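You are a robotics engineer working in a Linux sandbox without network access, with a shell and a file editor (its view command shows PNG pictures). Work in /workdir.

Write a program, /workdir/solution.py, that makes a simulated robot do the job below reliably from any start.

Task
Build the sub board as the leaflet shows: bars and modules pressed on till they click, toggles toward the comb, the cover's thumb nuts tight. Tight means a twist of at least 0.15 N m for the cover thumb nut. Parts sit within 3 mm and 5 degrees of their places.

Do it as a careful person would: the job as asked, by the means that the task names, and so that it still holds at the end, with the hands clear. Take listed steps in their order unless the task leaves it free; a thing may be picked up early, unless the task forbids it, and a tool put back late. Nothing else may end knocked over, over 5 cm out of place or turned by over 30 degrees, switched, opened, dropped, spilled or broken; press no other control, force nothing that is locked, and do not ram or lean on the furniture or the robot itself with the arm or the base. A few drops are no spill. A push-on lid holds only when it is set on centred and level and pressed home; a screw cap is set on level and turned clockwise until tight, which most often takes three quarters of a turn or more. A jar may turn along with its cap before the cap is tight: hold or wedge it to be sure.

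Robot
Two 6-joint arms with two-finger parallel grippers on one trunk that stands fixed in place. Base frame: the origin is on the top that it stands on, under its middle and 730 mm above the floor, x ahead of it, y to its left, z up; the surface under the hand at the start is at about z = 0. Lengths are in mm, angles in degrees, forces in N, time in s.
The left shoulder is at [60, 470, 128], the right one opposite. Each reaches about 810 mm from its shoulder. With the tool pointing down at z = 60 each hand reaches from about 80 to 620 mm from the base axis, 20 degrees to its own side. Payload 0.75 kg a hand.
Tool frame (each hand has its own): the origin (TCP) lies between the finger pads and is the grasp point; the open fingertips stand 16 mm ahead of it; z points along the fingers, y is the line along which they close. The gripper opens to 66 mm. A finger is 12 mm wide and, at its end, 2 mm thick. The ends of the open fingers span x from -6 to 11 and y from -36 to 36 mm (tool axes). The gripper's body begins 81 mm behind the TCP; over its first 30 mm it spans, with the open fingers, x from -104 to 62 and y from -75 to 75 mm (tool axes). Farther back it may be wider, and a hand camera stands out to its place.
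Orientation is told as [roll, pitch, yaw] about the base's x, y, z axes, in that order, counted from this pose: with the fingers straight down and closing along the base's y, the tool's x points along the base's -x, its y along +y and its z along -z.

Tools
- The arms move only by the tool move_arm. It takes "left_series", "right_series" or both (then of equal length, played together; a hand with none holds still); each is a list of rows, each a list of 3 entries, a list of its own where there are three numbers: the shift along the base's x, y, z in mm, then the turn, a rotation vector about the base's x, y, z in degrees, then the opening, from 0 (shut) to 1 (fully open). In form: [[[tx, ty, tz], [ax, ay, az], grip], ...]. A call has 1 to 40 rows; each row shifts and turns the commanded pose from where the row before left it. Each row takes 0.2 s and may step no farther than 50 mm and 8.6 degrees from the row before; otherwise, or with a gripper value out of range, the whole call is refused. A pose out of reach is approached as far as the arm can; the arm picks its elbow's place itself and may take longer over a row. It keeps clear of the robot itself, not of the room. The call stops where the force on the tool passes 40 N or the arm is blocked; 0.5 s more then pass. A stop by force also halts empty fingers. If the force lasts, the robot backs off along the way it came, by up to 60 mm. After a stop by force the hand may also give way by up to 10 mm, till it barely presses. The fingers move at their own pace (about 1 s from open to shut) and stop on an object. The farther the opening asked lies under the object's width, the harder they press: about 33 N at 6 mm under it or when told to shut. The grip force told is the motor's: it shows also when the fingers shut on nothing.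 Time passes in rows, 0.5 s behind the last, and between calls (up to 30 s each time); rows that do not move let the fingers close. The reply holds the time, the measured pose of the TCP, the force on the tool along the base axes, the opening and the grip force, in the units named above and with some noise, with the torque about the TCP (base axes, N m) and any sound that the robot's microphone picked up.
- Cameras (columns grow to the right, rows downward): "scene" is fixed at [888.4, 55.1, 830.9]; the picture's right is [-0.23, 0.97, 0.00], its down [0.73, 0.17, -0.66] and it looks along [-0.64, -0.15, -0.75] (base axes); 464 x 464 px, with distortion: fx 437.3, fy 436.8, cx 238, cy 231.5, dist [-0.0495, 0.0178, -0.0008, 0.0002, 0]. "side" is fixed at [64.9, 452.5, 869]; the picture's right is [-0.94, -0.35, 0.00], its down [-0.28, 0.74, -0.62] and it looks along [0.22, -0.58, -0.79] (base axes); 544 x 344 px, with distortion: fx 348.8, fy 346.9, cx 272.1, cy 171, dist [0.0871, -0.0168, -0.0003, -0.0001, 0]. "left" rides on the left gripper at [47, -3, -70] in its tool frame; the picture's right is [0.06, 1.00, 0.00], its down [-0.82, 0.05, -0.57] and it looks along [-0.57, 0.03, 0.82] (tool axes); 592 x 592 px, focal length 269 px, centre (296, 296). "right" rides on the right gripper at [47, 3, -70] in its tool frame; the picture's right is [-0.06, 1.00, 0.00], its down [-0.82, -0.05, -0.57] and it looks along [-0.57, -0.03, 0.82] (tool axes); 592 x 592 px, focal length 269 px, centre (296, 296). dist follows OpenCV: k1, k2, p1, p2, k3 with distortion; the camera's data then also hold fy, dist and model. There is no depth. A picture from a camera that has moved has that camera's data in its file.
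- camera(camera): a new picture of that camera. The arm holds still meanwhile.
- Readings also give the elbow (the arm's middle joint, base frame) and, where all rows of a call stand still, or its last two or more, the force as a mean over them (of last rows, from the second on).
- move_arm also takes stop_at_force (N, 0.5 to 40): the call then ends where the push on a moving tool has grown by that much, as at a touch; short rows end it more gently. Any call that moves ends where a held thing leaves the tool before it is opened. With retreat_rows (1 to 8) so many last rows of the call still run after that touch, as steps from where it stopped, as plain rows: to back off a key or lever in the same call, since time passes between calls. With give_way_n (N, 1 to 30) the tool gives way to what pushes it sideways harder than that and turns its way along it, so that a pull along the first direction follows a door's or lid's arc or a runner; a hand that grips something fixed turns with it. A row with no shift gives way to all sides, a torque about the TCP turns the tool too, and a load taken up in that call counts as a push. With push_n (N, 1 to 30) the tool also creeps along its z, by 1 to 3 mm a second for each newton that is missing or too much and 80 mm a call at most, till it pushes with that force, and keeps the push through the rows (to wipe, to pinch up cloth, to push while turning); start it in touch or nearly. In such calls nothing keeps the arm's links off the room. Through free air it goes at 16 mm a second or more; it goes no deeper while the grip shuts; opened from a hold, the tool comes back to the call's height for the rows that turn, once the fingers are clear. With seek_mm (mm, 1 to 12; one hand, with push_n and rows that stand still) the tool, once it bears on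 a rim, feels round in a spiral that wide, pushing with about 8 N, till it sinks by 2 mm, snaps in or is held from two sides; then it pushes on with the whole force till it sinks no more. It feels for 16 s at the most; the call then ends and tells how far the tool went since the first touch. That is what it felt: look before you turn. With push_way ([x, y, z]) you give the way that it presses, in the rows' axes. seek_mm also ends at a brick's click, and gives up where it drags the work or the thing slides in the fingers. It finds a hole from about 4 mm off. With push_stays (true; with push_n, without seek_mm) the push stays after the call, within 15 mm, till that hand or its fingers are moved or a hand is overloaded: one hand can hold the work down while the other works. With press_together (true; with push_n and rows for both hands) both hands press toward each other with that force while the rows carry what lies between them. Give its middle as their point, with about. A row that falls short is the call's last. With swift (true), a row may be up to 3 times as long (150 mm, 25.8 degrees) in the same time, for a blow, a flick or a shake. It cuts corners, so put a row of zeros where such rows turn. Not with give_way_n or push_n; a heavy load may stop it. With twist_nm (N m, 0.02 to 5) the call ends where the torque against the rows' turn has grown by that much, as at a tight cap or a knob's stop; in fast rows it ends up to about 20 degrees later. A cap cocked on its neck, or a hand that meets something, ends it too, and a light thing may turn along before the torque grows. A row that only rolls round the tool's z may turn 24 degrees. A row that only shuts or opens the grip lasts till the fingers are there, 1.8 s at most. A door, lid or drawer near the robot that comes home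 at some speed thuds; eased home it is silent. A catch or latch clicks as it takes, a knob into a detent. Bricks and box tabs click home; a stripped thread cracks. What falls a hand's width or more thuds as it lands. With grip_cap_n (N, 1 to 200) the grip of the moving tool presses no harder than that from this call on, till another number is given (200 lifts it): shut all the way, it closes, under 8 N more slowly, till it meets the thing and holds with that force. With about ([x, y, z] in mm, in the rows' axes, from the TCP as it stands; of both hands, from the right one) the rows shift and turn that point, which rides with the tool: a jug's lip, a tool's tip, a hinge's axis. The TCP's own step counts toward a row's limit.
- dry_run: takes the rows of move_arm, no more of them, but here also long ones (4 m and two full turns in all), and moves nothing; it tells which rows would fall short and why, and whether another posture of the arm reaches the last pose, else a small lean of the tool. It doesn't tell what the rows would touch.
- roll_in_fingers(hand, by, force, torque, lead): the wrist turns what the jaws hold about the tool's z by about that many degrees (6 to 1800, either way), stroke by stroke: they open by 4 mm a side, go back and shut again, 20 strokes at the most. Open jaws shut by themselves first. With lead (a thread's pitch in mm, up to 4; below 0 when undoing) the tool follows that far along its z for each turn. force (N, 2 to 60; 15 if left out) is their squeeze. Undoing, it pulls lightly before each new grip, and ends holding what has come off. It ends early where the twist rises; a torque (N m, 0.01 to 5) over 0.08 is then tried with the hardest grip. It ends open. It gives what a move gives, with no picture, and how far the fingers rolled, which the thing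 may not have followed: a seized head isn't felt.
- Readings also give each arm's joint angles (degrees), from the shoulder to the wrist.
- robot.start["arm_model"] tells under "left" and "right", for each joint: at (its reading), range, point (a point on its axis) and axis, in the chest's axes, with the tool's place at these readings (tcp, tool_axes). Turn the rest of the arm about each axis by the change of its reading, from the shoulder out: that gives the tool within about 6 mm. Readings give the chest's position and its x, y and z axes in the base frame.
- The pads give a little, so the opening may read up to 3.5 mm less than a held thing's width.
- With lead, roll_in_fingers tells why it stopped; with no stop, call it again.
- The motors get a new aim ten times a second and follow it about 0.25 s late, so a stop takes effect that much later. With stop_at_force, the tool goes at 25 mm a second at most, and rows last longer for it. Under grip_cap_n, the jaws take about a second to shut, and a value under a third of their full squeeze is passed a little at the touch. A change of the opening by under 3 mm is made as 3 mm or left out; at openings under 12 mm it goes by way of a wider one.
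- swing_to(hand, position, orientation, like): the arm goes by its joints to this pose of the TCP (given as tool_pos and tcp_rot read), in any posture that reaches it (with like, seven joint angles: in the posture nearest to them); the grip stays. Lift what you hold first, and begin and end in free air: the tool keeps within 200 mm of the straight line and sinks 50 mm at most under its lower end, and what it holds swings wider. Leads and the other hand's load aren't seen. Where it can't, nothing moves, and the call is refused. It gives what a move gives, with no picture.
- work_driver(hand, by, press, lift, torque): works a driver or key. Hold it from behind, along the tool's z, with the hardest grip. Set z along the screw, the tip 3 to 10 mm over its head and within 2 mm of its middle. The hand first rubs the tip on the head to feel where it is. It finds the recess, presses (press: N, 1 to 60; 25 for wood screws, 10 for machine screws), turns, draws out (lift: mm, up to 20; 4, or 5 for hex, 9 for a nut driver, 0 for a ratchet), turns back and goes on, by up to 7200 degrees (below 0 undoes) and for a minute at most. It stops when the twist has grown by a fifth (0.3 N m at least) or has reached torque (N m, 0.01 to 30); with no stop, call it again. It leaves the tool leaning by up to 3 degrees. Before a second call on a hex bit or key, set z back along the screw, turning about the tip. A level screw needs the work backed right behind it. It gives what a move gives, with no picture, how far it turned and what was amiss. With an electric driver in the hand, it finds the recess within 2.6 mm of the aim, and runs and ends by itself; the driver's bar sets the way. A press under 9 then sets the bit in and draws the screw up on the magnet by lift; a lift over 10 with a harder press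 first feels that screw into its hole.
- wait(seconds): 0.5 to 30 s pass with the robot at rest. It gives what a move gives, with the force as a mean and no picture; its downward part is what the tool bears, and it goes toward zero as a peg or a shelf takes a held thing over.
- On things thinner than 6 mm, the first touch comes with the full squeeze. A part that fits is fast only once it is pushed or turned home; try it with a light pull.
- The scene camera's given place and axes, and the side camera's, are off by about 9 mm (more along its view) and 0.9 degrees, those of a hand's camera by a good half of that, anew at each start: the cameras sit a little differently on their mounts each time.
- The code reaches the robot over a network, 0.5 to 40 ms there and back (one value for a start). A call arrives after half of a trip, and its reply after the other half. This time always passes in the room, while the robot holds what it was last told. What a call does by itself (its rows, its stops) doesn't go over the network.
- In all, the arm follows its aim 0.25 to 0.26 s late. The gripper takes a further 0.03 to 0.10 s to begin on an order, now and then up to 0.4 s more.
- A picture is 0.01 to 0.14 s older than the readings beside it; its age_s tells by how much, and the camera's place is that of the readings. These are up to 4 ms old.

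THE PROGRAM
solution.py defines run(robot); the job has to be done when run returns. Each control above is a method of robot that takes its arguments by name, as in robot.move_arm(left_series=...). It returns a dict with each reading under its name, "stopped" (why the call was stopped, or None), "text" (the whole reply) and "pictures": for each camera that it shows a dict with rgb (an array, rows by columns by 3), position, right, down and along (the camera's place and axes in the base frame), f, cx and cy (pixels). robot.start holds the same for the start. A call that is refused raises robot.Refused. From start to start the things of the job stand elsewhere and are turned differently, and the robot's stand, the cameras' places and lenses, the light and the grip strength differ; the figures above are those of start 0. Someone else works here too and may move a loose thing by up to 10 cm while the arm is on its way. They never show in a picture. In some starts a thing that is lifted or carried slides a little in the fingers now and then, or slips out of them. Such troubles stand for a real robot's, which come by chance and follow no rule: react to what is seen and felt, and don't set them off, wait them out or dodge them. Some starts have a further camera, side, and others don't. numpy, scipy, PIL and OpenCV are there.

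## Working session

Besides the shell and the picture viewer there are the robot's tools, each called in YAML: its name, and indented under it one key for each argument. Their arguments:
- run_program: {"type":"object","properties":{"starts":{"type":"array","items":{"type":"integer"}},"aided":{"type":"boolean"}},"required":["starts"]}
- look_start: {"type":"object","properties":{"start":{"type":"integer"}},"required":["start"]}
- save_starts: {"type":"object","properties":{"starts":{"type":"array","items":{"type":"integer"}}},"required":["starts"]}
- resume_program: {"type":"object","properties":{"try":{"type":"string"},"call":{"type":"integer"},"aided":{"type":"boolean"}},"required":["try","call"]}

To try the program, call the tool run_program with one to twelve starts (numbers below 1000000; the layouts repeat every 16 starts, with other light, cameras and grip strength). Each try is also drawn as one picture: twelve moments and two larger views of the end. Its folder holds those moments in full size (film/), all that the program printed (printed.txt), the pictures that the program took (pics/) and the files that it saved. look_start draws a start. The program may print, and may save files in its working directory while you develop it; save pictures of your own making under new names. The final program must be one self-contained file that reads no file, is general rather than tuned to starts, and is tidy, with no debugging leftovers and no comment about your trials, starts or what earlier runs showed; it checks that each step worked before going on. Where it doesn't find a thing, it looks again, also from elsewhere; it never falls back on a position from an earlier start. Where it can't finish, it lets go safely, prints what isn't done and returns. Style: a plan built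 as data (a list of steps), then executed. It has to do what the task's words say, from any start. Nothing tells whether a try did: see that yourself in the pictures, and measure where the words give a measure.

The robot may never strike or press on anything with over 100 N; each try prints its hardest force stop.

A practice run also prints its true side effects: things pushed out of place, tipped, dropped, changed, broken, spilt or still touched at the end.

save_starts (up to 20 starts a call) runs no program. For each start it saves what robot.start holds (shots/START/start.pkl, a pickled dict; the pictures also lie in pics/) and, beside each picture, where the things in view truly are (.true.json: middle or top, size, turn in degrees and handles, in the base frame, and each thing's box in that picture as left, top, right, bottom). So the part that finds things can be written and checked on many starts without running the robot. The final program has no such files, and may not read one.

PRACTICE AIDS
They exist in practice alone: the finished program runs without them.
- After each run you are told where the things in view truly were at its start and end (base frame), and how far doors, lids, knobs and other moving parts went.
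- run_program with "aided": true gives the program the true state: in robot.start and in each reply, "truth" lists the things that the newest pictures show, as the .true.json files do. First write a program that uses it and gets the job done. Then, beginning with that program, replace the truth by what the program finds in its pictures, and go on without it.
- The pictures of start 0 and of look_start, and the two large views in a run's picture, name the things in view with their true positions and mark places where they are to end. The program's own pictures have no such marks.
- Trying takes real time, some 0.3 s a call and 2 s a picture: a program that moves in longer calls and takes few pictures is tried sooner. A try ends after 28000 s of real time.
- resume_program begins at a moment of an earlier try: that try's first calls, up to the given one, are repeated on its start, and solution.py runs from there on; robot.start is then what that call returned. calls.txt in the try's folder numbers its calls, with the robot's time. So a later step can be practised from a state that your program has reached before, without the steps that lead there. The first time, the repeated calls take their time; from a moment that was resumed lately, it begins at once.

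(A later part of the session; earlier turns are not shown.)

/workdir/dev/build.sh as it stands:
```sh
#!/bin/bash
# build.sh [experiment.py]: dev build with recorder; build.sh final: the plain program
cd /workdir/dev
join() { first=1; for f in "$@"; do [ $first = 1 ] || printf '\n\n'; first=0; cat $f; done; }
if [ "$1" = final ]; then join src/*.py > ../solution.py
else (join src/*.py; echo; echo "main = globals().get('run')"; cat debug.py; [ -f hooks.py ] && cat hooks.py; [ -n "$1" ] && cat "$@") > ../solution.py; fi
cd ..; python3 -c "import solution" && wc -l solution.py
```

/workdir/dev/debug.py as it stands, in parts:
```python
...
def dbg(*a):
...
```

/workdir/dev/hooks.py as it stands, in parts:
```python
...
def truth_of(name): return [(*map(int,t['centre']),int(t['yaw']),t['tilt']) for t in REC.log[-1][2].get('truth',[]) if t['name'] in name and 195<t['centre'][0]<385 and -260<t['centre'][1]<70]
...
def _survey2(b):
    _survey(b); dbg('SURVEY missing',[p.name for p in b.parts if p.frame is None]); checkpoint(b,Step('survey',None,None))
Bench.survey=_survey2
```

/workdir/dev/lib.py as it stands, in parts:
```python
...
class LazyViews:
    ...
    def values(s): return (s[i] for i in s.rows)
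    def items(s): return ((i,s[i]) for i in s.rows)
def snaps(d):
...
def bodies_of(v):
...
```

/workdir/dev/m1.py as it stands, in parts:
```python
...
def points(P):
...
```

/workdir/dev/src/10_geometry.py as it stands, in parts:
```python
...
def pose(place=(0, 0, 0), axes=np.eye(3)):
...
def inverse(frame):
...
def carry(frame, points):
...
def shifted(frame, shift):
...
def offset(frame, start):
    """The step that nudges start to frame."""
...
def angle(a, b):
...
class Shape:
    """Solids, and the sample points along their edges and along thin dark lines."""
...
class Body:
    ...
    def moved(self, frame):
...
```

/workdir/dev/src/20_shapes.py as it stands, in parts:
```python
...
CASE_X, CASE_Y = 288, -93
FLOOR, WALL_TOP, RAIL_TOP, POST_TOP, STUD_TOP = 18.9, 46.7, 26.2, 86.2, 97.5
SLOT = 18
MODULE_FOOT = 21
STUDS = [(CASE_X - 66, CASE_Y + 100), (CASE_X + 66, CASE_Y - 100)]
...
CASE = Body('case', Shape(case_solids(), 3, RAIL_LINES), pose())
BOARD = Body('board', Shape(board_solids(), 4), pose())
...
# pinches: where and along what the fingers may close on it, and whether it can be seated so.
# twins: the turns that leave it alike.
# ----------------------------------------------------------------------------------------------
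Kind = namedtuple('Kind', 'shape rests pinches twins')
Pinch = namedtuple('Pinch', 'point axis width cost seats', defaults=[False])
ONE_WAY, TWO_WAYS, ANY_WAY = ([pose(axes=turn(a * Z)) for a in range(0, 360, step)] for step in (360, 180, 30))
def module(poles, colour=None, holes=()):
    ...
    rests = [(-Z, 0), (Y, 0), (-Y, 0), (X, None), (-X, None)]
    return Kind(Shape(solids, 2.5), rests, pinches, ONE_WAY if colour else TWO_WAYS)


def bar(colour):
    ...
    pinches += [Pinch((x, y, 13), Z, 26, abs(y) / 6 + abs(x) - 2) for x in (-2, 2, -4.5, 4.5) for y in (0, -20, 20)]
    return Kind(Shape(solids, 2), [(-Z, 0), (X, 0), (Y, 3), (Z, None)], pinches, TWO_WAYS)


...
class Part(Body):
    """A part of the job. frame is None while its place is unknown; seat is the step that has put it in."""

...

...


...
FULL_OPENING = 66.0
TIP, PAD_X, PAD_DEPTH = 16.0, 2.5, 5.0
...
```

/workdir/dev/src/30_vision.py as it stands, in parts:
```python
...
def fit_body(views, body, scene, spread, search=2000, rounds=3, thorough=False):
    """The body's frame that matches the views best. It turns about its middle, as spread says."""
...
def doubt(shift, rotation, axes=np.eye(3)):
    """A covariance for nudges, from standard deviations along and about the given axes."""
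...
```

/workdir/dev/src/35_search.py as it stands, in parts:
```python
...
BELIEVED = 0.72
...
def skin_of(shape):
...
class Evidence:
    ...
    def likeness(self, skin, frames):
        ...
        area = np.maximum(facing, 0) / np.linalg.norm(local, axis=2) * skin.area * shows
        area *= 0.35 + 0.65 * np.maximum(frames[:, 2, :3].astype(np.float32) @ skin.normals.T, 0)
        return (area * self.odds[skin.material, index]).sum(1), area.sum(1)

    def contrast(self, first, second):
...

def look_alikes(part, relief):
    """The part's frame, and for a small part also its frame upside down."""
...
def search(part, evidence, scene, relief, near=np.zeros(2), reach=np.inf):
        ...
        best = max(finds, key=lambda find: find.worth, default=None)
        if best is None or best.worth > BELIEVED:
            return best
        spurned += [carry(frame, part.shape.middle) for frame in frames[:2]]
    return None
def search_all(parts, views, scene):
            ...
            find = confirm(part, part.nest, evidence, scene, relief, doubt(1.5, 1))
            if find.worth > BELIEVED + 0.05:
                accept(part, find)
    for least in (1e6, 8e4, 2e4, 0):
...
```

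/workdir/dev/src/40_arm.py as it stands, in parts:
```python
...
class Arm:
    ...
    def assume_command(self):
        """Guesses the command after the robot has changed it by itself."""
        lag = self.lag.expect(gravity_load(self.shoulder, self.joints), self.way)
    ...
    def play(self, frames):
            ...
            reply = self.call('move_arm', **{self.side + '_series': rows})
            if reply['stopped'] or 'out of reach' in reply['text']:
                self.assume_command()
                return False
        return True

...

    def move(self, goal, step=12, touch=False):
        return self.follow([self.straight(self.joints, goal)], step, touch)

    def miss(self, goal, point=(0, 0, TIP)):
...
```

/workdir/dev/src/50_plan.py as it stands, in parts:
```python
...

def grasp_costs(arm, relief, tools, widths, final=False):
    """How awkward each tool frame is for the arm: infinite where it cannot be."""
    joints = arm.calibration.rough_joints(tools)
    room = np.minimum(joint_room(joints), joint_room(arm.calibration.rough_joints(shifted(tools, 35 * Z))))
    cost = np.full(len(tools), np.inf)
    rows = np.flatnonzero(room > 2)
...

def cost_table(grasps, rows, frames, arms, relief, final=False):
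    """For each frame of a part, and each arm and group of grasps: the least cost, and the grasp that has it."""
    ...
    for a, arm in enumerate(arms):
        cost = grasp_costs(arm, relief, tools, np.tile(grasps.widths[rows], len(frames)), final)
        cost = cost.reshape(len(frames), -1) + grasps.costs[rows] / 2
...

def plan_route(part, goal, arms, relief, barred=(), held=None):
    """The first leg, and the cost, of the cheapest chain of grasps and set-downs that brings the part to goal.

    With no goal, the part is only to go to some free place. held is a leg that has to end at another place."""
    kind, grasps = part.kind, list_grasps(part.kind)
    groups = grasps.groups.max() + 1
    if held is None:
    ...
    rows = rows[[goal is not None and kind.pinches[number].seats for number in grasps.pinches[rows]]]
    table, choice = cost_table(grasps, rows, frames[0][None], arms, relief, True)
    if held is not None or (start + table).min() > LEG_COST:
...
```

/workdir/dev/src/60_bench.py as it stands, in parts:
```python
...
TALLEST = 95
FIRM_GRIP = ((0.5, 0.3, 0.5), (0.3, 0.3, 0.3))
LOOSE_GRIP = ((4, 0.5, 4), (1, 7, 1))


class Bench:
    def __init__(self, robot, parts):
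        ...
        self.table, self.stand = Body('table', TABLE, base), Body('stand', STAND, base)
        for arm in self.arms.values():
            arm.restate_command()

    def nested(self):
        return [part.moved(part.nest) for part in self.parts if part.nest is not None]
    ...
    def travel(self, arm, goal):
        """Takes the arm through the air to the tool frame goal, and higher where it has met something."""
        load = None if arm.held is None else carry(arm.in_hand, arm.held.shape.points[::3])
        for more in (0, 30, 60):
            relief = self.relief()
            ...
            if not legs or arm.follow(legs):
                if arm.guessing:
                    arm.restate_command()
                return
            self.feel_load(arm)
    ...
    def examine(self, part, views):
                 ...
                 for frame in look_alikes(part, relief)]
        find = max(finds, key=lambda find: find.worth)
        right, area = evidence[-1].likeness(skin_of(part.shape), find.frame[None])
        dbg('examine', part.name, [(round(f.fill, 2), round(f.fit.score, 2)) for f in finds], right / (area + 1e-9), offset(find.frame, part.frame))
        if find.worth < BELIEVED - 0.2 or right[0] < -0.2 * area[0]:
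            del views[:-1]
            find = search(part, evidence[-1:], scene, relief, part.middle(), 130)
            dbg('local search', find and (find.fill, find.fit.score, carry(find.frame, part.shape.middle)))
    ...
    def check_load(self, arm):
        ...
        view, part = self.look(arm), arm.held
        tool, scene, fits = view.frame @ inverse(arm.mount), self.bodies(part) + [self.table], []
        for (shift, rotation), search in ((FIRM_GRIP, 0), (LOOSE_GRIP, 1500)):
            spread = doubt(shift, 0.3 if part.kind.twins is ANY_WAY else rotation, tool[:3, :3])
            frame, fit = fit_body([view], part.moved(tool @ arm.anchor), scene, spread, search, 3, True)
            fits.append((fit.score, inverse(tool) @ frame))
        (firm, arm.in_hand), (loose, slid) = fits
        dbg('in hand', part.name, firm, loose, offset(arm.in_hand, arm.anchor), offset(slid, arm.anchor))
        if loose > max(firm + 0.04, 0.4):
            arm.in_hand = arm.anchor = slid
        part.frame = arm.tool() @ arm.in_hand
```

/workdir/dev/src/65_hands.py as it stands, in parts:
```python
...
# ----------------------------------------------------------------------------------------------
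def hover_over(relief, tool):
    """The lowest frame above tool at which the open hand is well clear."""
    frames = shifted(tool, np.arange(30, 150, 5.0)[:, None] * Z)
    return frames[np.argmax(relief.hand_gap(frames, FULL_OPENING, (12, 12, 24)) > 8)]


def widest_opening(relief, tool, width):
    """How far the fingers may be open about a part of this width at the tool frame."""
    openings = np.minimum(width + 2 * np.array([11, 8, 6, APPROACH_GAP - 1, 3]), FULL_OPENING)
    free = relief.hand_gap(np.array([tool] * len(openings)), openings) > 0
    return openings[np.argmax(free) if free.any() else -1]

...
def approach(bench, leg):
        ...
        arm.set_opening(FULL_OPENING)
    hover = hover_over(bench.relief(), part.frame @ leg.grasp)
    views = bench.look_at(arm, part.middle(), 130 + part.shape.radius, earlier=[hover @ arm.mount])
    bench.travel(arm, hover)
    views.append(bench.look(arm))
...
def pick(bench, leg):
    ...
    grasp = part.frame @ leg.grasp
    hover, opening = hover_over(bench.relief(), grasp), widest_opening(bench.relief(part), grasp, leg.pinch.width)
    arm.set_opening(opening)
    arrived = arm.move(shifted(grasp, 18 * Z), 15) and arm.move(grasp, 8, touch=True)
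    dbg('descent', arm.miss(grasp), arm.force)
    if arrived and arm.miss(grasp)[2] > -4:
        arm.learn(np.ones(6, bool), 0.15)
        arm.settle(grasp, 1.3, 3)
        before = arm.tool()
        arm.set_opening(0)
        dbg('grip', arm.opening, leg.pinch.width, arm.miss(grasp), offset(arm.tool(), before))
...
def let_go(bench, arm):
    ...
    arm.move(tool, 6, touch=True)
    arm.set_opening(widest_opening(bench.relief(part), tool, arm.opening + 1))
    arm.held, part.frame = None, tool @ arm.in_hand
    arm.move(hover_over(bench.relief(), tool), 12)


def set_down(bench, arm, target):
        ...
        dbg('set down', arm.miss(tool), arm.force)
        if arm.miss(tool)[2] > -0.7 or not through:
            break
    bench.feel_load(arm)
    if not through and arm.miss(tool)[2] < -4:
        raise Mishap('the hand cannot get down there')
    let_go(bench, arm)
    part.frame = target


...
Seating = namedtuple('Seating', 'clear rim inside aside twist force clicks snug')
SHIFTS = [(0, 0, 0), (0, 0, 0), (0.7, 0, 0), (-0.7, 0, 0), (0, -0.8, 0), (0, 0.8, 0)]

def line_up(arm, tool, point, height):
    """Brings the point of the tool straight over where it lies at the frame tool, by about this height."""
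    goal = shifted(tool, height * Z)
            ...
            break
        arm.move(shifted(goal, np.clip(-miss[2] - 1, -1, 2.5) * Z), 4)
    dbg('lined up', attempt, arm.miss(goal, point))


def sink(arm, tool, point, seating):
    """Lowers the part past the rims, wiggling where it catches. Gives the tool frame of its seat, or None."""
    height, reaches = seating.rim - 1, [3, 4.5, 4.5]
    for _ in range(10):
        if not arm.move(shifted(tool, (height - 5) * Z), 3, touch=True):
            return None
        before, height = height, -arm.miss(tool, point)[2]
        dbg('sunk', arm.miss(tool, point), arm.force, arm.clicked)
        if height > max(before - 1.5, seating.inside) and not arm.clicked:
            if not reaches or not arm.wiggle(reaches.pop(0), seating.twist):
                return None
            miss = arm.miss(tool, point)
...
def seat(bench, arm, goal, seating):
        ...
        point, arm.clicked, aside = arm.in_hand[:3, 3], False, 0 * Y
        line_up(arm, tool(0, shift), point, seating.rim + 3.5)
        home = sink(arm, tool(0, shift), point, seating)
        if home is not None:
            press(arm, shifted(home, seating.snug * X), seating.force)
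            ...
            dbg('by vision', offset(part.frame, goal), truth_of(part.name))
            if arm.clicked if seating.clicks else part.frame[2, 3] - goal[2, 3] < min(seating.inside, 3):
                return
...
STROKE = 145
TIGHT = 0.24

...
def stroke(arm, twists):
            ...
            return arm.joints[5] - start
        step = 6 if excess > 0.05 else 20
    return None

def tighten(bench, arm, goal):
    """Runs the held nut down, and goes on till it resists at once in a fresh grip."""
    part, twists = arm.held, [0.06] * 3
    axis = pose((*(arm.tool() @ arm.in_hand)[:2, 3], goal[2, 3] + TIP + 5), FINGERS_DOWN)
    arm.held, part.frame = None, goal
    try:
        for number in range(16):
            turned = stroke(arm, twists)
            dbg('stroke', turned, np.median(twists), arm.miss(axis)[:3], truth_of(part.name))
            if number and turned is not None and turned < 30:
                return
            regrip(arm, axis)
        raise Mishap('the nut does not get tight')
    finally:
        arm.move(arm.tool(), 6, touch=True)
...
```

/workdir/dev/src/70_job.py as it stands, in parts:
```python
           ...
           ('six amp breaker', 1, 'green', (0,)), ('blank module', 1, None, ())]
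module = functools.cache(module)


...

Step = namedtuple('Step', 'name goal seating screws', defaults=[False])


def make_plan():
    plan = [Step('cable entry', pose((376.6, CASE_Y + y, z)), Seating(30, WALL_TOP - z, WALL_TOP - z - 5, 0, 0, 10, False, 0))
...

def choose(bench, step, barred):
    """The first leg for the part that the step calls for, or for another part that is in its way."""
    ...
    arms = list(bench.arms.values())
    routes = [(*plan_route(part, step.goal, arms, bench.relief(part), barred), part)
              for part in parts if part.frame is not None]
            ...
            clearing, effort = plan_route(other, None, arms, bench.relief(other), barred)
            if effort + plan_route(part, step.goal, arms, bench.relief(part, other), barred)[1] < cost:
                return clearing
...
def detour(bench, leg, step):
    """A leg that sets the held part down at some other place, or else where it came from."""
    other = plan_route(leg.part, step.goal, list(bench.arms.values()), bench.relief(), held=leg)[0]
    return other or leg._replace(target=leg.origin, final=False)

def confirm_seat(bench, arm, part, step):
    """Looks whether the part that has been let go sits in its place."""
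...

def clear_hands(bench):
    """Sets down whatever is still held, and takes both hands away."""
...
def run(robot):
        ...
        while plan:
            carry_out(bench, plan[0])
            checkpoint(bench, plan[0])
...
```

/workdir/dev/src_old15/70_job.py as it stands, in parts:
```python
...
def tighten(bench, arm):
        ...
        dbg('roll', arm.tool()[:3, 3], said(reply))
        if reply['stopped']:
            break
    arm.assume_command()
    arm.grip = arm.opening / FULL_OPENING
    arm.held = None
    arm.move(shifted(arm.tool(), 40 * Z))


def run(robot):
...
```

View /workdir/v/a.png

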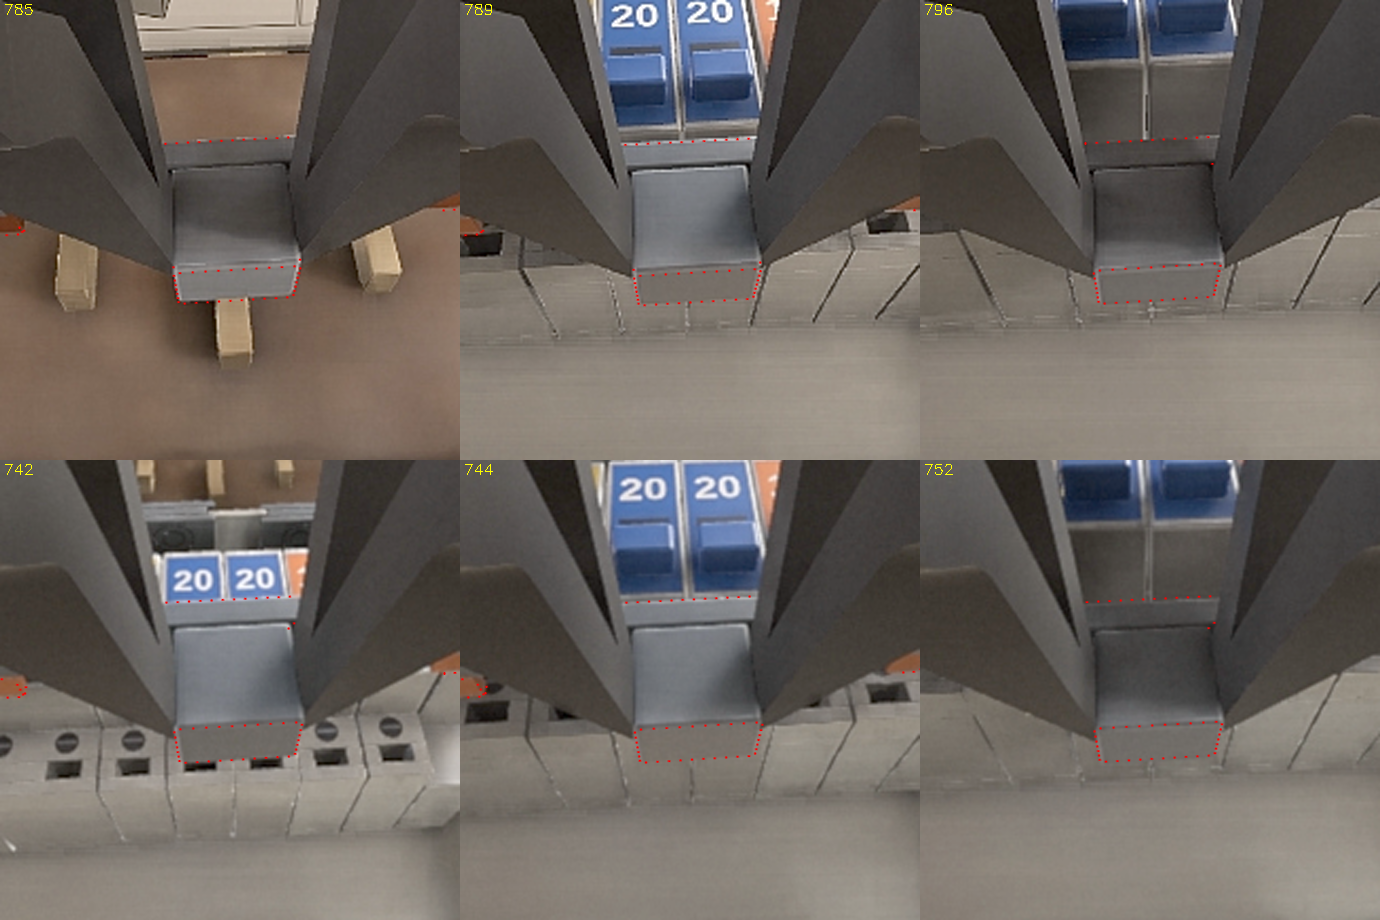

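```bash
cd /workdir/dev; cat > y4.py <<'E'
from lib import *
import collections
S=collections.defaultdict(list)
for d in ['020_start3','020_start10']:
    V,R=snaps(d)
    for i in V:
        if V.rows[i][0] is None or len(S[V.rows[i][0][:9]])>7: continue
        v=V[i]; bs=bodies_of(v); part=[b for b in bs if b.name==v.tag][0]
        f=fit_body([v],part,[CASE,BOARD]+[b for b in bs if b is not part],doubt(.5,.3),0,1,True)[1]
        S[v.tag[:9]].append(round(f.support))
for k,v in S.items(): print(k,v)
E
python3 y4.py
```

```text
cable ent [42, 43, 42, 34, 22, 12, 22, 39]
earth bar [51, 35, 35, 28, 59, 69, 96, 105]
neutral b [106, 104, 104, 102, 47, 35, 37, 33]
main swit [86, 76, 92, 97, 98, 98, 100, 95]
earth lea [88, 78, 88, 95, 94, 93, 65, 62]
twenty fi [100, 89, 72, 76, 79, 80, 78, 64]
second tw [103, 86, 76, 82, 81, 72]
first twe [98, 91, 76, 83, 79, 65]
ten amp b [104, 91, 75, 84, 82, 74]
six amp b [101, 84, 75, 84, 84, 74]
blank mod [51, 43, 36, 39, 40, 30]
comb busb [35, 34, 32, 21]
sub board [52, 47, 48, 43]
cover thu [45, 35, 37, 44, 15, 45, 42, 43]
```

```bash
cd /workdir/dev; cp -r src src_old20; python3 - <<'E'
def edit(f, *pairs):
    s=open('src/'+f).read()
    for a,b in pairs:
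        assert s.count(a)==1,(f,a,s.count(a))
        s=s.replace(a,b)
    open('src/'+f,'w').write(s)

# ---- arm
edit('40_arm.py',
('''            if reply['stopped'] or 'out of reach' in reply['text']:
                self.assume_command()
                return False
''','''            if reply['stopped']:
                self.command = self.reading
                self.lag.forget(0.3)
                return False
            if 'out of reach' in reply['text']:
                self.assume_command()
                return False
'''),
('''        """Guesses the command after the robot has changed it by itself."""''','''        """Guesses the command from the readings, where it is not known."""'''),
('''    def move(self, goal, step=12, touch=False):
        return self.follow([self.straight(self.joints, goal)], step, touch)
''','''    def reaches(self, frames):
        return joint_room(self.calibration.rough_joints(frames)) > -3

    def move(self, goal, step=12, touch=False):
        return self.reaches(goal) and self.follow([self.straight(self.joints, goal)], step, touch)
'''),
)

# ---- shapes: look-alikes
edit('20_shapes.py',
('''# twins: the turns that leave it alike.
''','''# twins: the turns that leave it alike. doubles: the moves after which its edges look much the same.
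'''),
("Kind = namedtuple('Kind', 'shape rests pinches twins')","Kind = namedtuple('Kind', 'shape rests pinches twins doubles', defaults=[()])"),
("return Kind(Shape(solids, 2.5), rests, pinches, ONE_WAY if colour else TWO_WAYS)",
 "return Kind(Shape(solids, 2.5), rests, pinches, *((ONE_WAY, TWO_WAYS[1:]) if colour else (TWO_WAYS,)))"),
("    return Kind(Shape(solids, 2), [(-Z, 0), (X, 0), (Y, 3), (Z, None)], pinches, TWO_WAYS)",
 "    return Kind(Shape(solids, 2), [(-Z, 0), (X, 0), (Y, 3), (Z, None)], pinches, TWO_WAYS, [pose(9 * Y), pose(-9 * Y)])"),
("seat is the step that has put it in","seat is the leg that has put it in"),
)

# ---- search
edit('35_search.py',
('''        area *= 0.35 + 0.65 * np.maximum(frames[:, 2, :3].astype(np.float32) @ skin.normals.T, 0)
        return (area * self.odds[skin.material, index]).sum(1), area.sum(1)
''','''        lit = 0.35 + 0.65 * np.maximum(frames[:, 2, :3].astype(np.float32) @ skin.normals.T, 0)
        return (area * lit * np.maximum(self.odds[skin.material, index], -lit)).sum(1), (area * lit).sum(1)
'''),
('''def look_alikes(part, relief):''','''def tell_apart(part, find, evidence, scene, relief):
    """The find, or one of its doubles where the colours speak for that."""
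    for _ in range(2):
        frames = [find.frame @ double for double in part.kind.doubles]
        votes = [np.concatenate([e.contrast(part.moved(frame), part.moved(find.frame)) for e in evidence])
                 for frame in frames]
        votes = [vote.sum() / (len(vote) + 20) for vote in votes]
        dbg('doubles', votes) if max(votes, default=-1) > -0.3 else None
        if max(votes, default=0) <= 0:
            break
        find = confirm(part, frames[np.argmax(votes)], evidence, scene, relief, doubt(1, 2))
    return find


def look_alikes(part, relief):'''),
('''        if best is None or best.worth > BELIEVED:
            return best
''','''        if best is None or best.worth > BELIEVED:
            return best and tell_apart(part, best, evidence, scene, relief)
'''),
('''            if find.worth > BELIEVED + 0.05:
                accept(part, find)''','''            if find.worth > BELIEVED + 0.05:
                accept(part, tell_apart(part, find, evidence, scene, relief))'''),
)

# ---- plan
edit('50_plan.py',
('''def grasp_costs(arm, relief, tools, widths, final=False):
    """How awkward each tool frame is for the arm: infinite where it cannot be."""
    joints = arm.calibration.rough_joints(tools)
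    room = np.minimum(joint_room(joints), joint_room(arm.calibration.rough_joints(shifted(tools, 35 * Z))))
''','''def grasp_costs(arm, relief, tools, widths, seating=None):
    """How awkward each tool frame is for the arm: infinite where it cannot be."""
    joints, final = arm.calibration.rough_joints(tools), seating is not None
    above = shifted(tools, max(35, seating.clear + 20 if final else 0) * Z)
    room = np.minimum(joint_room(joints), joint_room(arm.calibration.rough_joints(above)))
'''),
("def cost_table(grasps, rows, frames, arms, relief, final=False):","def cost_table(grasps, rows, frames, arms, relief, seating=None):"),
("np.tile(grasps.widths[rows], len(frames)), final)","np.tile(grasps.widths[rows], len(frames)), seating)"),
('''def plan_route(part, goal, arms, relief, barred=(), held=None):
    """The first leg, and the cost, of the cheapest chain of grasps and set-downs that brings the part to goal.

    With no goal, the part is only to go to some free place. held is a leg that has to end at another place."""
    kind, grasps = part.kind, list_grasps(part.kind)
''','''def plan_route(part, step, arms, relief, barred=(), held=None):
    """The first leg, and the cost, of the cheapest chain of grasps and set-downs that brings the part to its seat.

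    With no step, the part is only to go to some free place. held is a leg that has to end at another place."""
    kind, grasps, goal = part.kind, list_grasps(part.kind), step and step.goal
'''),
("cost_table(grasps, rows, frames[0][None], arms, relief, True)","cost_table(grasps, rows, frames[0][None], arms, relief, step and step.seating)"),
)

# ---- bench
edit('60_bench.py',
('''        for arm in self.arms.values():
            arm.restate_command()

''','''
'''),
('''FIRM_GRIP = ((0.5, 0.3, 0.5), (0.3, 0.3, 0.3))
LOOSE_GRIP = ((4, 0.5, 4), (1, 7, 1))
''','''FIRM_GRIP = ((0.5, 0.3, 0.5), (0.3, 0.3, 0.3), 0)
LOOSE_GRIPS = [((4, 0.5, 4), (1, 7, 1), 1500), ((7, 0.5, 7), (2, 22, 2), 8000)]
'''),
('''        load = None if arm.held is None else carry(arm.in_hand, arm.held.shape.points[::3])
''','''        if not arm.reaches(goal):
            raise Mishap('it is out of reach')
        load = None if arm.held is None else carry(arm.in_hand, arm.held.shape.points[::3])
'''),
('''                if arm.guessing:
                    arm.restate_command()
''','''                tool = arm.tool()[None]
                room = min(2 * joint_room(arm.joints), foot_room(arm, tool, arm.opening), trunk_room(arm, tool))
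                if arm.guessing and room > 25:
                    arm.restate_command()
'''),
('''        find = max(finds, key=lambda find: find.worth)
        right, area = evidence[-1].likeness(skin_of(part.shape), find.frame[None])
        dbg('examine', part.name, [(round(f.fill, 2), round(f.fit.score, 2)) for f in finds], right / (area + 1e-9), offset(find.frame, part.frame))
        if find.worth < BELIEVED - 0.2 or right[0] < -0.2 * area[0]:
            del views[:-1]
''','''        find = tell_apart(part, max(finds, key=lambda find: find.worth), evidence, scene, relief)
        latest = fit_body(views[-1:], part.moved(find.frame), scene, doubt(0.3, 0.3), 0, 1)[1]
        dbg('examine', part.name, [(round(f.fill, 2), round(f.fit.score, 2)) for f in finds], latest.score, latest.support, offset(find.frame, part.frame))
        if find.worth < BELIEVED - 0.2 or (latest.score < 0.36 and latest.support > 10):
'''),
('''        tool, scene, fits = view.frame @ inverse(arm.mount), self.bodies(part) + [self.table], []
        for (shift, rotation), search in ((FIRM_GRIP, 0), (LOOSE_GRIP, 1500)):
            spread = doubt(shift, 0.3 if part.kind.twins is ANY_WAY else rotation, tool[:3, :3])
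            frame, fit = fit_body([view], part.moved(tool @ arm.anchor), scene, spread, search, 3, True)
            fits.append((fit.score, inverse(tool) @ frame))
        (firm, arm.in_hand), (loose, slid) = fits
        dbg('in hand', part.name, firm, loose, offset(arm.in_hand, arm.anchor), offset(slid, arm.anchor))
        if loose > max(firm + 0.04, 0.4):
            arm.in_hand = arm.anchor = slid
        part.frame = arm.tool() @ arm.in_hand
''','''        tool, scene, anchor = view.frame @ inverse(arm.mount), self.bodies(part) + [self.table], arm.anchor

        def fitted(shift, rotation, search):
            spread = doubt(shift, 0.3 if part.kind.twins is ANY_WAY and search < 2000 else rotation, tool[:3, :3])
            frame, fit = fit_body([view], part.moved(tool @ anchor), scene, spread, search, 3 + search // 4000, True)
            return inverse(tool) @ frame, fit.score

        arm.in_hand, best = fitted(*FIRM_GRIP)
        for grip in LOOSE_GRIPS:
            slid, score = fitted(*grip)
            slide = np.linalg.norm(offset(slid, arm.in_hand).reshape(2, 3), axis=1).sum()
            taken = score > max(best + min(0.04 + slide / 40, 0.22), 0.4)
            dbg('in hand', part.name, best, score, offset(arm.in_hand, anchor), offset(slid, anchor), 'TAKEN' * int(taken))
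            if taken:
                arm.in_hand, arm.anchor, best = slid, slid, score
            if best > 0.5:
                break
        part.frame = arm.tool() @ arm.in_hand
'''),
)
E
grep -n "def fit_frame" -A16 src/30_vision.py | head -3
```

```text
211:def fit_frame(start, spread, measure, search=2000, rounds=3, thorough=False):
212-    """Fits a frame near start. measure(frame, span) gives rates, weights and profiles of edge points."""
213-    rng, frame, fit = np.random.default_rng(1), start, Fit(np.zeros(6), spread, 0.0, 0.0)
```

```bash
cd /workdir/dev; cat > edit.py <<'E'
def edit(f, *pairs):
    s=open('/workdir/dev/src/'+f).read()
    for a,b in pairs:
        assert s.count(a)==1,(f,a,s.count(a))
        s=s.replace(a,b)
    open('/workdir/dev/src/'+f,'w').write(s)
E
python3 - <<'E'
from edit import edit
edit('65_hands.py',
('''def hover_over(relief, tool):
    """The lowest frame above tool at which the open hand is well clear."""
    frames = shifted(tool, np.arange(30, 150, 5.0)[:, None] * Z)
    return frames[np.argmax(relief.hand_gap(frames, FULL_OPENING, (12, 12, 24)) > 8)]
''','''def hover_over(arm, relief, tool):
    """The lowest frame above tool at which the open hand is well clear, as far as the arm reaches."""
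    frames = shifted(tool, np.arange(30, 150, 5.0)[:, None] * Z)
    frames = frames[:max(arm.reaches(frames).sum() - 1, 1)]
    clear = relief.hand_gap(frames, FULL_OPENING, (12, 12, 24)) > 8
    return frames[np.argmax(clear) if clear.any() else -1]
'''),
('''    hover = hover_over(bench.relief(), part.frame @ leg.grasp)
    views = bench.look_at(arm, part.middle(), 130 + part.shape.radius, earlier=[hover @ arm.mount])
''','''    hover = hover_over(arm, bench.relief(), part.frame @ leg.grasp)
    views = bench.look_at(arm, part.middle(), 130 + part.shape.radius, earlier=[hover @ arm.mount])
    if foot_room(arm, hover[None], FULL_OPENING) < 5:
        arm.set_opening(leg.pinch.width + 2 * APPROACH_GAP)
'''),
('''    hover, opening = hover_over(bench.relief(), grasp), widest_opening(bench.relief(part), grasp, leg.pinch.width)
    arm.set_opening(opening)
    arrived = arm.move(shifted(grasp, 18 * Z), 15) and arm.move(grasp, 8, touch=True)
    dbg('descent', arm.miss(grasp), arm.force)
    if arrived and arm.miss(grasp)[2] > -4:
        arm.learn(np.ones(6, bool), 0.15)
        arm.settle(grasp, 1.3, 3)
        before = arm.tool()
''','''    hover = hover_over(arm, bench.relief(), grasp)
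    opening = widest_opening(arm, bench.relief(part), grasp, leg.pinch.width)
    arm.set_opening(opening)
    arrived = arm.move(shifted(grasp, 18 * Z), 15) and arm.move(grasp, 8, touch=True)
    dbg('descent', arm.miss(grasp), arm.force)
    if arrived and (arm.miss(grasp)[2] > -4 or arm.force[2] < 9):
        arm.learn(np.ones(6, bool), 0.15)
        arm.settle(grasp, 1.3, 3)
    if arrived and arm.miss(grasp)[2] > -4:
        before = arm.tool()
'''),
('''def widest_opening(relief, tool, width):''','''def widest_opening(arm, relief, tool, width):'''),
('''    free = relief.hand_gap(np.array([tool] * len(openings)), openings) > 0
''','''    tools = np.array([tool] * len(openings))
    free = (relief.hand_gap(tools, openings) > 0) & ((foot_room(arm, tools, openings) > 3) | (openings < width + 13))
'''),
('''    arm.set_opening(widest_opening(bench.relief(part), tool, arm.opening + 1))
    arm.held, part.frame = None, tool @ arm.in_hand
    arm.move(hover_over(bench.relief(), tool), 12)
''','''    arm.set_opening(widest_opening(arm, bench.relief(part), tool, arm.opening + 1))
    arm.held, part.frame = None, tool @ arm.in_hand
    arm.move(hover_over(arm, bench.relief(), tool), 12)
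'''),
('''        if arm.miss(tool)[2] > -0.7 or not through:
            break
    bench.feel_load(arm)
    if not through and arm.miss(tool)[2] < -4:
        raise Mishap('the hand cannot get down there')
    let_go(bench, arm)
    part.frame = target
''','''        if arm.miss(tool)[2] > -1.2 or arm.force[2] > 9 or not through:
            break
    bench.feel_load(arm)
    if arm.miss(tool)[2] < -6:
        raise Mishap('the hand cannot get down there')
    let_go(bench, arm)
    part.frame = shifted(target, (part.frame - target)[:3, 3] * (1, 1, 0))
'''),
("SHIFTS = [(0, 0, 0), (0, 0, 0), (0.7, 0, 0), (-0.7, 0, 0), (0, -0.8, 0), (0, 0.8, 0)]","SHIFTS = [(0, 0, 0), (0, 0, 0), (0.7, -0.4, 0), (-0.7, -0.4, 0)]"),
('''        arm.move(shifted(goal, np.clip(-miss[2] - 1, -1, 2.5) * Z), 4)
    dbg('lined up', attempt, arm.miss(goal, point))
''','''        if not arm.move(shifted(goal, np.clip(-miss[2] - 1, -1, 2.5) * Z), 4):
            return False
    dbg('lined up', attempt, arm.miss(goal, point))
    return True
'''),
('''    """Brings the point of the tool straight over where it lies at the frame tool, by about this height."""''',
 '''    """Brings the point of the tool about this high over where it lies at the frame tool. Tells whether it could."""'''),
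('''    height, reaches = seating.rim - 1, [3, 4.5, 4.5]
    for _ in range(10):
        if not arm.move(shifted(tool, (height - 5) * Z), 3, touch=True):
            return None
''','''    height, reaches, stride = seating.rim - 1, [3, 4.5, 4.5], min(seating.force, 5)
    for _ in range(10):
        if not arm.move(shifted(tool, (height - stride) * Z), 3, touch=True):
            return None
'''),
('''            if not reaches or not arm.wiggle(reaches.pop(0), seating.twist):
''','''            if reaches and np.abs(arm.miss(tool, point)[:2]).max() > 1.2:
                arm.bear(tool, point, -2)
                dbg('steered', arm.miss(tool, point), arm.force)
            if not reaches or not arm.wiggle(reaches.pop(0), seating.twist):
'''),
('''        line_up(arm, tool(0, shift), point, seating.rim + 3.5)
        home = sink(arm, tool(0, shift), point, seating)
''','''        if angle(tool()[:3, 2], -Z) > 18 or not line_up(arm, tool(0, shift), point, seating.rim + 3.5):
            break
        home = sink(arm, tool(0, shift), point, seating)
'''),
("< min(seating.inside, 3):","< min(seating.inside, 4.8):"),
('''        bench.feel_load(arm)
    arm.move(tool(seating.clear + 12), 10)
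    raise Mishap('it does not go in')
''','''        bench.feel_load(arm)
    bench.feel_load(arm)
    arm.move(shifted(arm.tool(), (tool(seating.clear + 12) - arm.tool())[2, 3] * Z), 10)
    raise Mishap('it does not go in')
'''),
("TIGHT = 0.24","TIGHT = 0.28"),
("        step = 6 if excess > 0.05 else 20","        step = 6 if excess > 0.06 else 24"),
('''def tighten(bench, arm, goal):
    """Runs the held nut down, and goes on till it resists at once in a fresh grip."""
    part, twists = arm.held, [0.06] * 3
    axis = pose((*(arm.tool() @ arm.in_hand)[:2, 3], goal[2, 3] + TIP + 5), FINGERS_DOWN)
    arm.held, part.frame = None, goal
    try:
        for number in range(16):
            turned = stroke(arm, twists)
            dbg('stroke', turned, np.median(twists), arm.miss(axis)[:3], truth_of(part.name))
            if number and turned is not None and turned < 30:
                return
            regrip(arm, axis)
        raise Mishap('the nut does not get tight')
''','''def about_nut(goal):
    return pose(goal[:3, 3] + (TIP + 5) * Z, FINGERS_DOWN)


def tighten(arm, part, goal):
    """Runs the nut down, and goes on till it resists at once in a fresh grip."""
    twists, axis = [0.06] * 3, about_nut(goal)
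    try:
        if arm.held is not None:
            axis, arm.held, part.frame = shifted(axis, (part.frame - goal)[:3, 3] * (1, 1, 0)), None, goal
            stroke(arm, twists)
        for _ in range(15):
            regrip(arm, axis)
            turned = stroke(arm, twists)
            dbg('stroke', turned, np.median(twists), arm.miss(axis)[:3], truth_of(part.name))
            if turned is not None and turned < 30:
                return
        raise Mishap('the nut does not get tight')
'''),
('''        step = 6 if excess > 0.06 else 24
    return None
''','''        step = 6 if excess > 0.06 or arm.joints[5] - start < 8 else 24
    return None
'''),
)
edit('70_job.py',
("Step = namedtuple('Step', 'name goal seating screws', defaults=[False])","Step = namedtuple('Step', 'action name goal seating screws', defaults=[None, False])"),
('''def choose(bench, step, barred):''','''@@PLAN@@def choose(bench, step, barred):'''),
("plan_route(part, step.goal, arms, bench.relief(part), barred)","plan_route(part, step, arms, bench.relief(part), barred)"),
("plan_route(part, step.goal, arms, bench.relief(part, other), barred)","plan_route(part, step, arms, bench.relief(part, other), barred)"),
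("plan_route(leg.part, step.goal, list(","plan_route(leg.part, step, list("),
)
s=open('src/70_job.py').read()
a=s.index('def make_plan'); b=s.index('@@PLAN@@'); s=s[:a]+s[b+8:]
a=s.index('def confirm_seat'); b=s.index('def clear_hands')
s=s[:a]+'''def confirm_seat(bench, leg):
    """Looks whether the part that has been let go sits in its place, from more sides where it seems not to."""
    arm, part, middle = leg.arm, leg.part, pose(leg.part.shape.middle)
    arm.set_opening(FULL_OPENING)
    views, scene, seated = [bench.look(arm)], bench.bodies(part) + [bench.table], part.moved(leg.target)
    for _ in range(3):
        views += bench.look_at(arm, seated.middle(), 110 + part.shape.radius, earlier=[view.frame for view in views])
        near, far = (fit_body(views, seated, scene, spread, search, 3, True)
                     for spread, search in ((doubt((0.3, 0.5, 0.3), 0.5), 0), (doubt(2.5, 4), 1500)))
        part.frame, fit = far if far[1].score > near[1].score + 0.08 else near
        miss = offset(part.frame @ middle, leg.target @ middle)
        dbg('RESULT', part.name, near[1].score, far[1].score, offset(far[0] @ middle, leg.target @ middle), truth_of(part.name))
        tilt = angle(part.frame[:3, 2], Z) / 2 if part.kind.twins is ANY_WAY else np.linalg.norm(miss[3:])
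        if fit.score > 0.24 and np.linalg.norm(miss[:3]) < 3 and tilt < 5:
            part.seat = leg
            return
    raise Mishap('it does not sit in its place')


def put_in(bench, step):
    """Brings a part to its seat, by way of as many set-downs and new tries as it takes."""
    barred, leg, reason = [], None, 'it would not come to its place'
    for _ in range(20):
        if max(arm.reply['time'] for arm in bench.arms.values()) > PATIENCE:
            raise Trouble('it takes too long')
        try:
            if leg is not None and leg.arm.held is not None:
                leg = detour(bench, leg, step)
                dbg('DETOUR', leg.target[:3, 3])
            else:
                leg = choose(bench, step, barred)
                dbg('LEG', leg.part.name, leg.arm.side, leg.pinch.point, leg.final, leg.origin[:3, 3], leg.target[:3, 3], angle((leg.origin @ leg.grasp)[:3, 2], -Z))
                barred.append((leg.arm.side, leg.origin @ leg.grasp))
                if not approach(bench, leg):
                    barred.pop()
                    continue
                pick(bench, leg)
                barred.pop()
            if not leg.final:
                set_down(bench, leg.arm, leg.target)
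                continue
            seat(bench, leg.arm, leg.target, step.seating)
            if step.screws:
                tighten(leg.arm, leg.part, leg.target)
            else:
                let_go(bench, leg.arm)
            return confirm_seat(bench, leg)
        except Mishap as mishap:
            dbg('MISHAP', step.name, mishap)
            reason = mishap
    raise Trouble(reason)


def snug_up(bench, step):
    """Tries a nut again that the other may have eased."""
    leg = min((part.seat for part in bench.parts if part.seat), key=lambda leg: np.linalg.norm((leg.target - step.goal)[:3, 3]))
    bench.use(leg.arm)
    bench.travel(leg.arm, shifted(about_nut(step.goal), 35 * Z))
    bench.look(leg.arm)
    tighten(leg.arm, leg.part, step.goal)


def make_plan():
    plan = [Step(put_in, 'cable entry', pose((376.6, CASE_Y + y, z)), Seating(30, WALL_TOP - z, WALL_TOP - z - 5, 0, 0, 10, False, 0))
            for y, z in ((55, 23.6), (0, 26.4), (-55, 23.6))]
    plan += [Step(put_in, name, pose((CASE_X + 60, CASE_Y + y, FLOOR)), Seating(12, 4.6, 3.2, 0, 1, 32, True, 0))
             for name, y in (('earth bar', 43), ('neutral bar', -43))]
    edge = CASE_Y + 5 * SLOT
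    for name, poles, colour, _ in MODULES:
        goal = pose((CASE_X, edge - SLOT * poles / 2, MODULE_FOOT))
        seating = Seating(80, 5.2 if colour else 19.1, 4.8, -5 if colour and poles == 1 else -3 * bool(colour), 0, 32, True, 0)
        plan.append(Step(put_in, name.replace('first ', '').replace('second ', ''), goal, seating))
        edge -= SLOT * poles
    plan.append(Step(put_in, 'comb busbar', pose((253.5, CASE_Y - SLOT, 60.7)), Seating(42, 9.8, 6, 0, 1, 12, False, 1)))
    plan.append(Step(put_in, 'sub board cover', pose((CASE_X, CASE_Y, 48)), Seating(56, 10, 2.8, 0, 1, 8, False, 0)))
    plan += [Step(put_in, 'cover thumb nut', pose((*stud, 92)), Seating(14, 5.5, 4.7, 0, 0, 3.5, False, 0), True) for stud in STUDS]
    plan.append(Step(snug_up, 'last check of the first thumb nut', pose((*STUDS[0], 92))))
    return plan


'''+s[b:]
s=s.replace("carry_out(bench, plan[0])","plan[0].action(bench, plan[0])").replace("module = functools.cache(module)\n","PATIENCE = 9000\nmodule = functools.cache(module)\n")
open('src/70_job.py','w').write(s)
h=open('hooks.py').read().replace("Step('survey',None,None)","Step(None,'survey',None)")+"\nPATIENCE=3300\n"
open('hooks.py','w').write(h)
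E
sed -n '/^def regrip/,/^def stroke/p' src/65_hands.py; cat t12.py | head -30; cat all5.sh; cat mkres.py
```

```text
def regrip(arm, axis):
    """Lets the nut go, turns the wrist back, and grips it anew. axis is a tool frame about the nut."""
    arm.move(arm.tool(), 6, touch=True)
    arm.set_opening(40)
    arm.roll(-STROKE - arm.joints[5])
    goal = axis @ pose(axes=turn((arm.joints[5] - arm.calibration.joints(axis)[5]) * Z))
    arm.move(goal, 6)
    arm.settle(goal, 0.8, 4)
    miss = arm.miss(goal)
    arm.set_opening(0)
    dbg('regrip', arm.opening, miss, arm.miss(goal))
    if abs(arm.opening - 24) > 4:
        raise Mishap('the nut is not on its stud')
    arm.bear(arm.tool(), (0, 0, TIP), 2)


def stroke(arm, twists):
exec(open('lib.py').read())
class Fake: pass
for n in map(int,sys.argv[1:]):
    vs,bases,R=survey(n); F=pickle.load(open(f'found{n}.pkl','rb')); parts=make_parts()
    rb=Fake(); rb.start=R[0][2]; b=Bench.__new__(Bench); b.arms={s:Arm(rb,s,bases[s]) for s in ('left','right')}; b.parts=parts; b.leaflet=LEAFLET; b.stand=Body('stand',STAND,bases['right'])
    for p in parts: p.frame=F[p.name]
    print('layout',n)
    for st in make_plan():
        if os.environ.get("ONLY","") not in st.name: continue
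        if all(p.frame is None for p in parts if st.name in p.name and not p.seat): continue
        out=[]; t=time.time()
        for _ in range(7):
            try: leg=choose(b,st,[]); p=leg.part
            except Mishap: p=[p for p in parts if p.last_seen is not None][0]; out.append('NO ROUTE at %s'%p.last_seen.round()); p.last_seen=None; break
            tg=leg.target; a=p.frame@leg.grasp; c=tg@leg.grasp
            out.append('%s%s p%d %d>%d %s'%('' if st.name in p.name else 'MOVE '+p.name+' ',leg.arm.side[0],[q is leg.pinch for q in p.kind.pinches].index(True),angle(a[:3,2],-Z),angle(c[:3,2],-Z),'G' if leg.final else carry(tg,p.shape.middle).round().astype(int)[:2]))
            p.frame=tg
            if leg.final: break
        p.frame=st.goal; p.seat=True
        if len(out)>2 or os.environ.get("ALL") or 'NO' in out[0]: print('  %-12s'%(p.name[:12]),' | '.join(out))
(python3 t5.py 0 1 2 3 4 5 6 7 > o1.txt &  python3 t5.py 8 9 10 11 12 13 14 15 > o2.txt; wait); python3 ev.py
# mkres.py rundir call  -> res.py (embedded state)
import sys,pickle,base64
S=pickle.load(open(f'/workdir/runs/{sys.argv[1]}/states.pkl','rb'))
if len(sys.argv)<3: print([(s[0],s[1]) for s in S]); sys.exit()
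k=[i for i,s in enumerate(S) if s[0]==int(sys.argv[2])][0]
open('res.py','w').write(f'''
import base64
DONE={k}
def restore(robot):
    P,A,base=pickle.loads(base64.b64decode({base64.b64encode(S[k][2])!r}))
    b=Bench.__new__(Bench); b.robot=robot; b.parts=make_parts(); b.leaflet=LEAFLET.moved(LEAFLET.frame); b.table,b.stand=Body('table',TABLE,base),Body('stand',STAND,base); b.arms={{}}
    for p in b.parts: p.frame,p.seat,p.last_seen=P[p.name]
    for s,(c,l,d) in A.items():
        a=Arm(robot,s,base); a.calibration.__dict__.update(c); a.lag.__dict__.update(l); a.__dict__.update(d); b.arms[s]=a
    return b
''')
```

```bash
cd /workdir/dev; ./build.sh && cat t5.py | head -20 && cat ev.py | head -20 && cp o1.txt /tmp/o1_old.txt && mkdir -p found_old && cp found*.pkl found_old/ && time bash all5.sh
```

```text
2349 solution.py
exec(open('lib.py').read())
_c=confirm; LAST={}
def confirm(part,*a):
    f=_c(part,*a); LAST[f.frame.tobytes()]=f; return f
for n in map(int,sys.argv[1:]):
    vs,bases,R=survey(n); T=truth(n); parts=make_parts(); base=bases['right']
    scene=[CASE,BOARD,LEAFLET,Body('stand',STAND,base),Body('table',TABLE,base)]
    t=time.time(); search_all(parts,vs[:-1],scene); print('layout',n,'%.1f'%(time.time()-t))
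    for p in parts:
        if p.frame is None: print('  NONE',p.name); continue
        f=LAST[p.frame.tobytes()]; e,tt,mt,ty,my=versus(p.name,p.shape,f.frame,T)
        print('  ','srch','%-26s'%p.name,'OK','fill %.2f score %.2f sup %d worth %.2f'%(f.fill,f.fit.score,f.fit.support,f.worth),e.round(1),'tilt %d/%d yaw %d/%d'%(tt,mt,ty,my),p.middle().round())
    pickle.dump({p.name:p.frame for p in parts},open(f'found{n}.pkl','wb'))
import re,numpy as np
st={}
for l in open('o1.txt').read().splitlines()+open('o2.txt').read().splitlines():
    if l.startswith('layout'): n=l.split()[1]; print(l,end="; "); continue
    if 'NONE' in l: print(n,l); continue
    e=np.array(re.search(r"\[(.*?)\]",l)[1].split(),float); ok=' OK ' in l; tt,mt=map(int,re.search(r'tilt (\d+)/(\d+)',l).groups())
    good=np.abs(e).max()<3.3 and (abs(tt-mt)<7)
    if 'nut' in l and np.abs(e).max()>30: print(n,'other nut',l[37:80],l[l.index('tilt'):]); continue
    f,s=map(float,re.search(r'fill (\S+) score (\S+)',l).groups())
    if ok and good: st.setdefault(l[8:34].strip().rstrip('012 ').split()[-1],[]).append((f,s))
    elif not('nest' in l and not ok and not good): print(n,l)
for k,v in st.items(): print(k,len(v),np.min(v,0),np.median(v,0))
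layout 0 41.3; 0 other nut  fill 0.48 score 0.65 sup 47 worth 0.89 [-3 tilt 180/0 yaw 144/-115 [ 190. -379.   23.]
layout 1 59.2; 1   NONE earth bar
1    srch cable entry 0              OK fill 0.81 score 0.56 sup 34 worth 0.96 [2.9 0.3 3.4] tilt 0/19 yaw -89/91 [ 135. -197.   15.]
1 other nut  fill 0.63 score 0.71 sup 21 worth 1.03 [   tilt 0/0 yaw 48/-149 [ 257. -435.   23.]
layout 2 70.2; 2   NONE earth bar
2   NONE neutral bar
2 other nut  fill 0.66 score 0.54 sup 35 worth 0.87 [ 1 tilt 0/179 yaw 1/-18 [ 273. -475.   24.]
layout 3 57.8; 3   NONE neutral bar
3 other nut  fill 0.62 score 0.59 sup 41 worth 0.85 [ 1 tilt 0/1 yaw 16/105 [ 289. -452.   21.]
layout 4 53.7; 4 other nut  fill 0.50 score 0.64 sup 40 worth 0.83 [ 1 tilt 0/2 yaw 89/37 [ 286. -428.   21.]
layout 5 50.9; 5 other nut  fill 0.42 score 0.74 sup 22 worth 0.95 [   tilt 0/0 yaw 176/37 [ 267. -426.   23.]
layout 6 52.7; 6 other nut  fill 0.57 score 0.62 sup 38 worth 0.91 [   tilt 0/0 yaw 4/130 [ 288. -447.   23.]
layout 7 55.5; 7   NONE cable entry 0
7 other nut  fill 0.69 score 0.51 sup 40 worth 0.85 [   tilt 7/179 yaw 92/30 [ 277. -434.   23.]
layout 8 61.6; 8   NONE neutral bar
8 other nut  fill 0.62 score 0.77 sup 22 worth 1.08 [ 1 tilt 0/0 yaw -148/120 [ 259. -440.   23.]
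layout 9 52.2; 9 other nut  fill 0.46 score 0.83 sup 36 worth 1.06 [   tilt 7/0 yaw 127/-128 [ 225. -502.   23.]
layout 10 53.9; 10 other nut  fill 0.63 score 0.48 sup 46 worth 0.76 [   tilt 0/5 yaw 10/-32 [ 171. -390.   10.]
layout 11 53.5; 11   NONE cable entry 0
11    srch cable entry 1              OK fill 0.88 score 0.59 sup 57 worth 0.94 [ 0.8 -1.2 -3.9] tilt 90/90 yaw -104/-104 [ 162. -345.    2.]
11 other nut  fill 0.35 score 0.65 sup 34 worth 0.77 [ - tilt 0/1 yaw -28/-87 [ 229. -401.   21.]
layout 12 59.5; 12   NONE earth bar
12 other nut  fill 0.54 score 0.51 sup 45 worth 0.79 [ 2 tilt 0/0 yaw -73/29 [ 171. -412.    8.]
layout 13 42.3; 13    srch cable entry 0              OK fill 0.82 score 0.43 sup 90 worth 0.84 [-0.7  0.7  1.4] tilt 0/179 yaw 63/63 [ 141. -351.   13.]
13 other nut  fill 0.51 score 0.62 sup 49 worth 0.87 [-1 tilt 0/0 yaw 175/-65 [ 136. -405.    9.]
layout 14 44.7; 14 other nut  fill 0.55 score 0.74 sup 35 worth 1.02 [   tilt 0/0 yaw 12/158 [ 234. -480.   23.]
layout 15 74.5; 15   NONE earth bar
15   NONE cover thumb nut 0
15 other nut  fill 0.37 score 0.82 sup 23 worth 1.00 [ 7 tilt 87/0 yaw -6/32 [ 274. -393.   23.]
switch 16 [0.42 0.69] [0.51  0.775]
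breaker 96 [0.23 0.62] [0.515 0.8  ]
module 16 [0.6  0.74] [0.69 0.79]
cover 16 [0.82 0.6 ] [0.85 0.72]
bar 25 [0.07 0.66] [0.69 0.73]
busbar 16 [0.63 0.7 ] [0.71 0.78]
entry 43 [0.69 0.47] [0.79 0.67]
nut 15 [0.42 0.54] [0.55 0.64]
real	7m24.027s
user	14m23.921s
sys	0m4.116s
```

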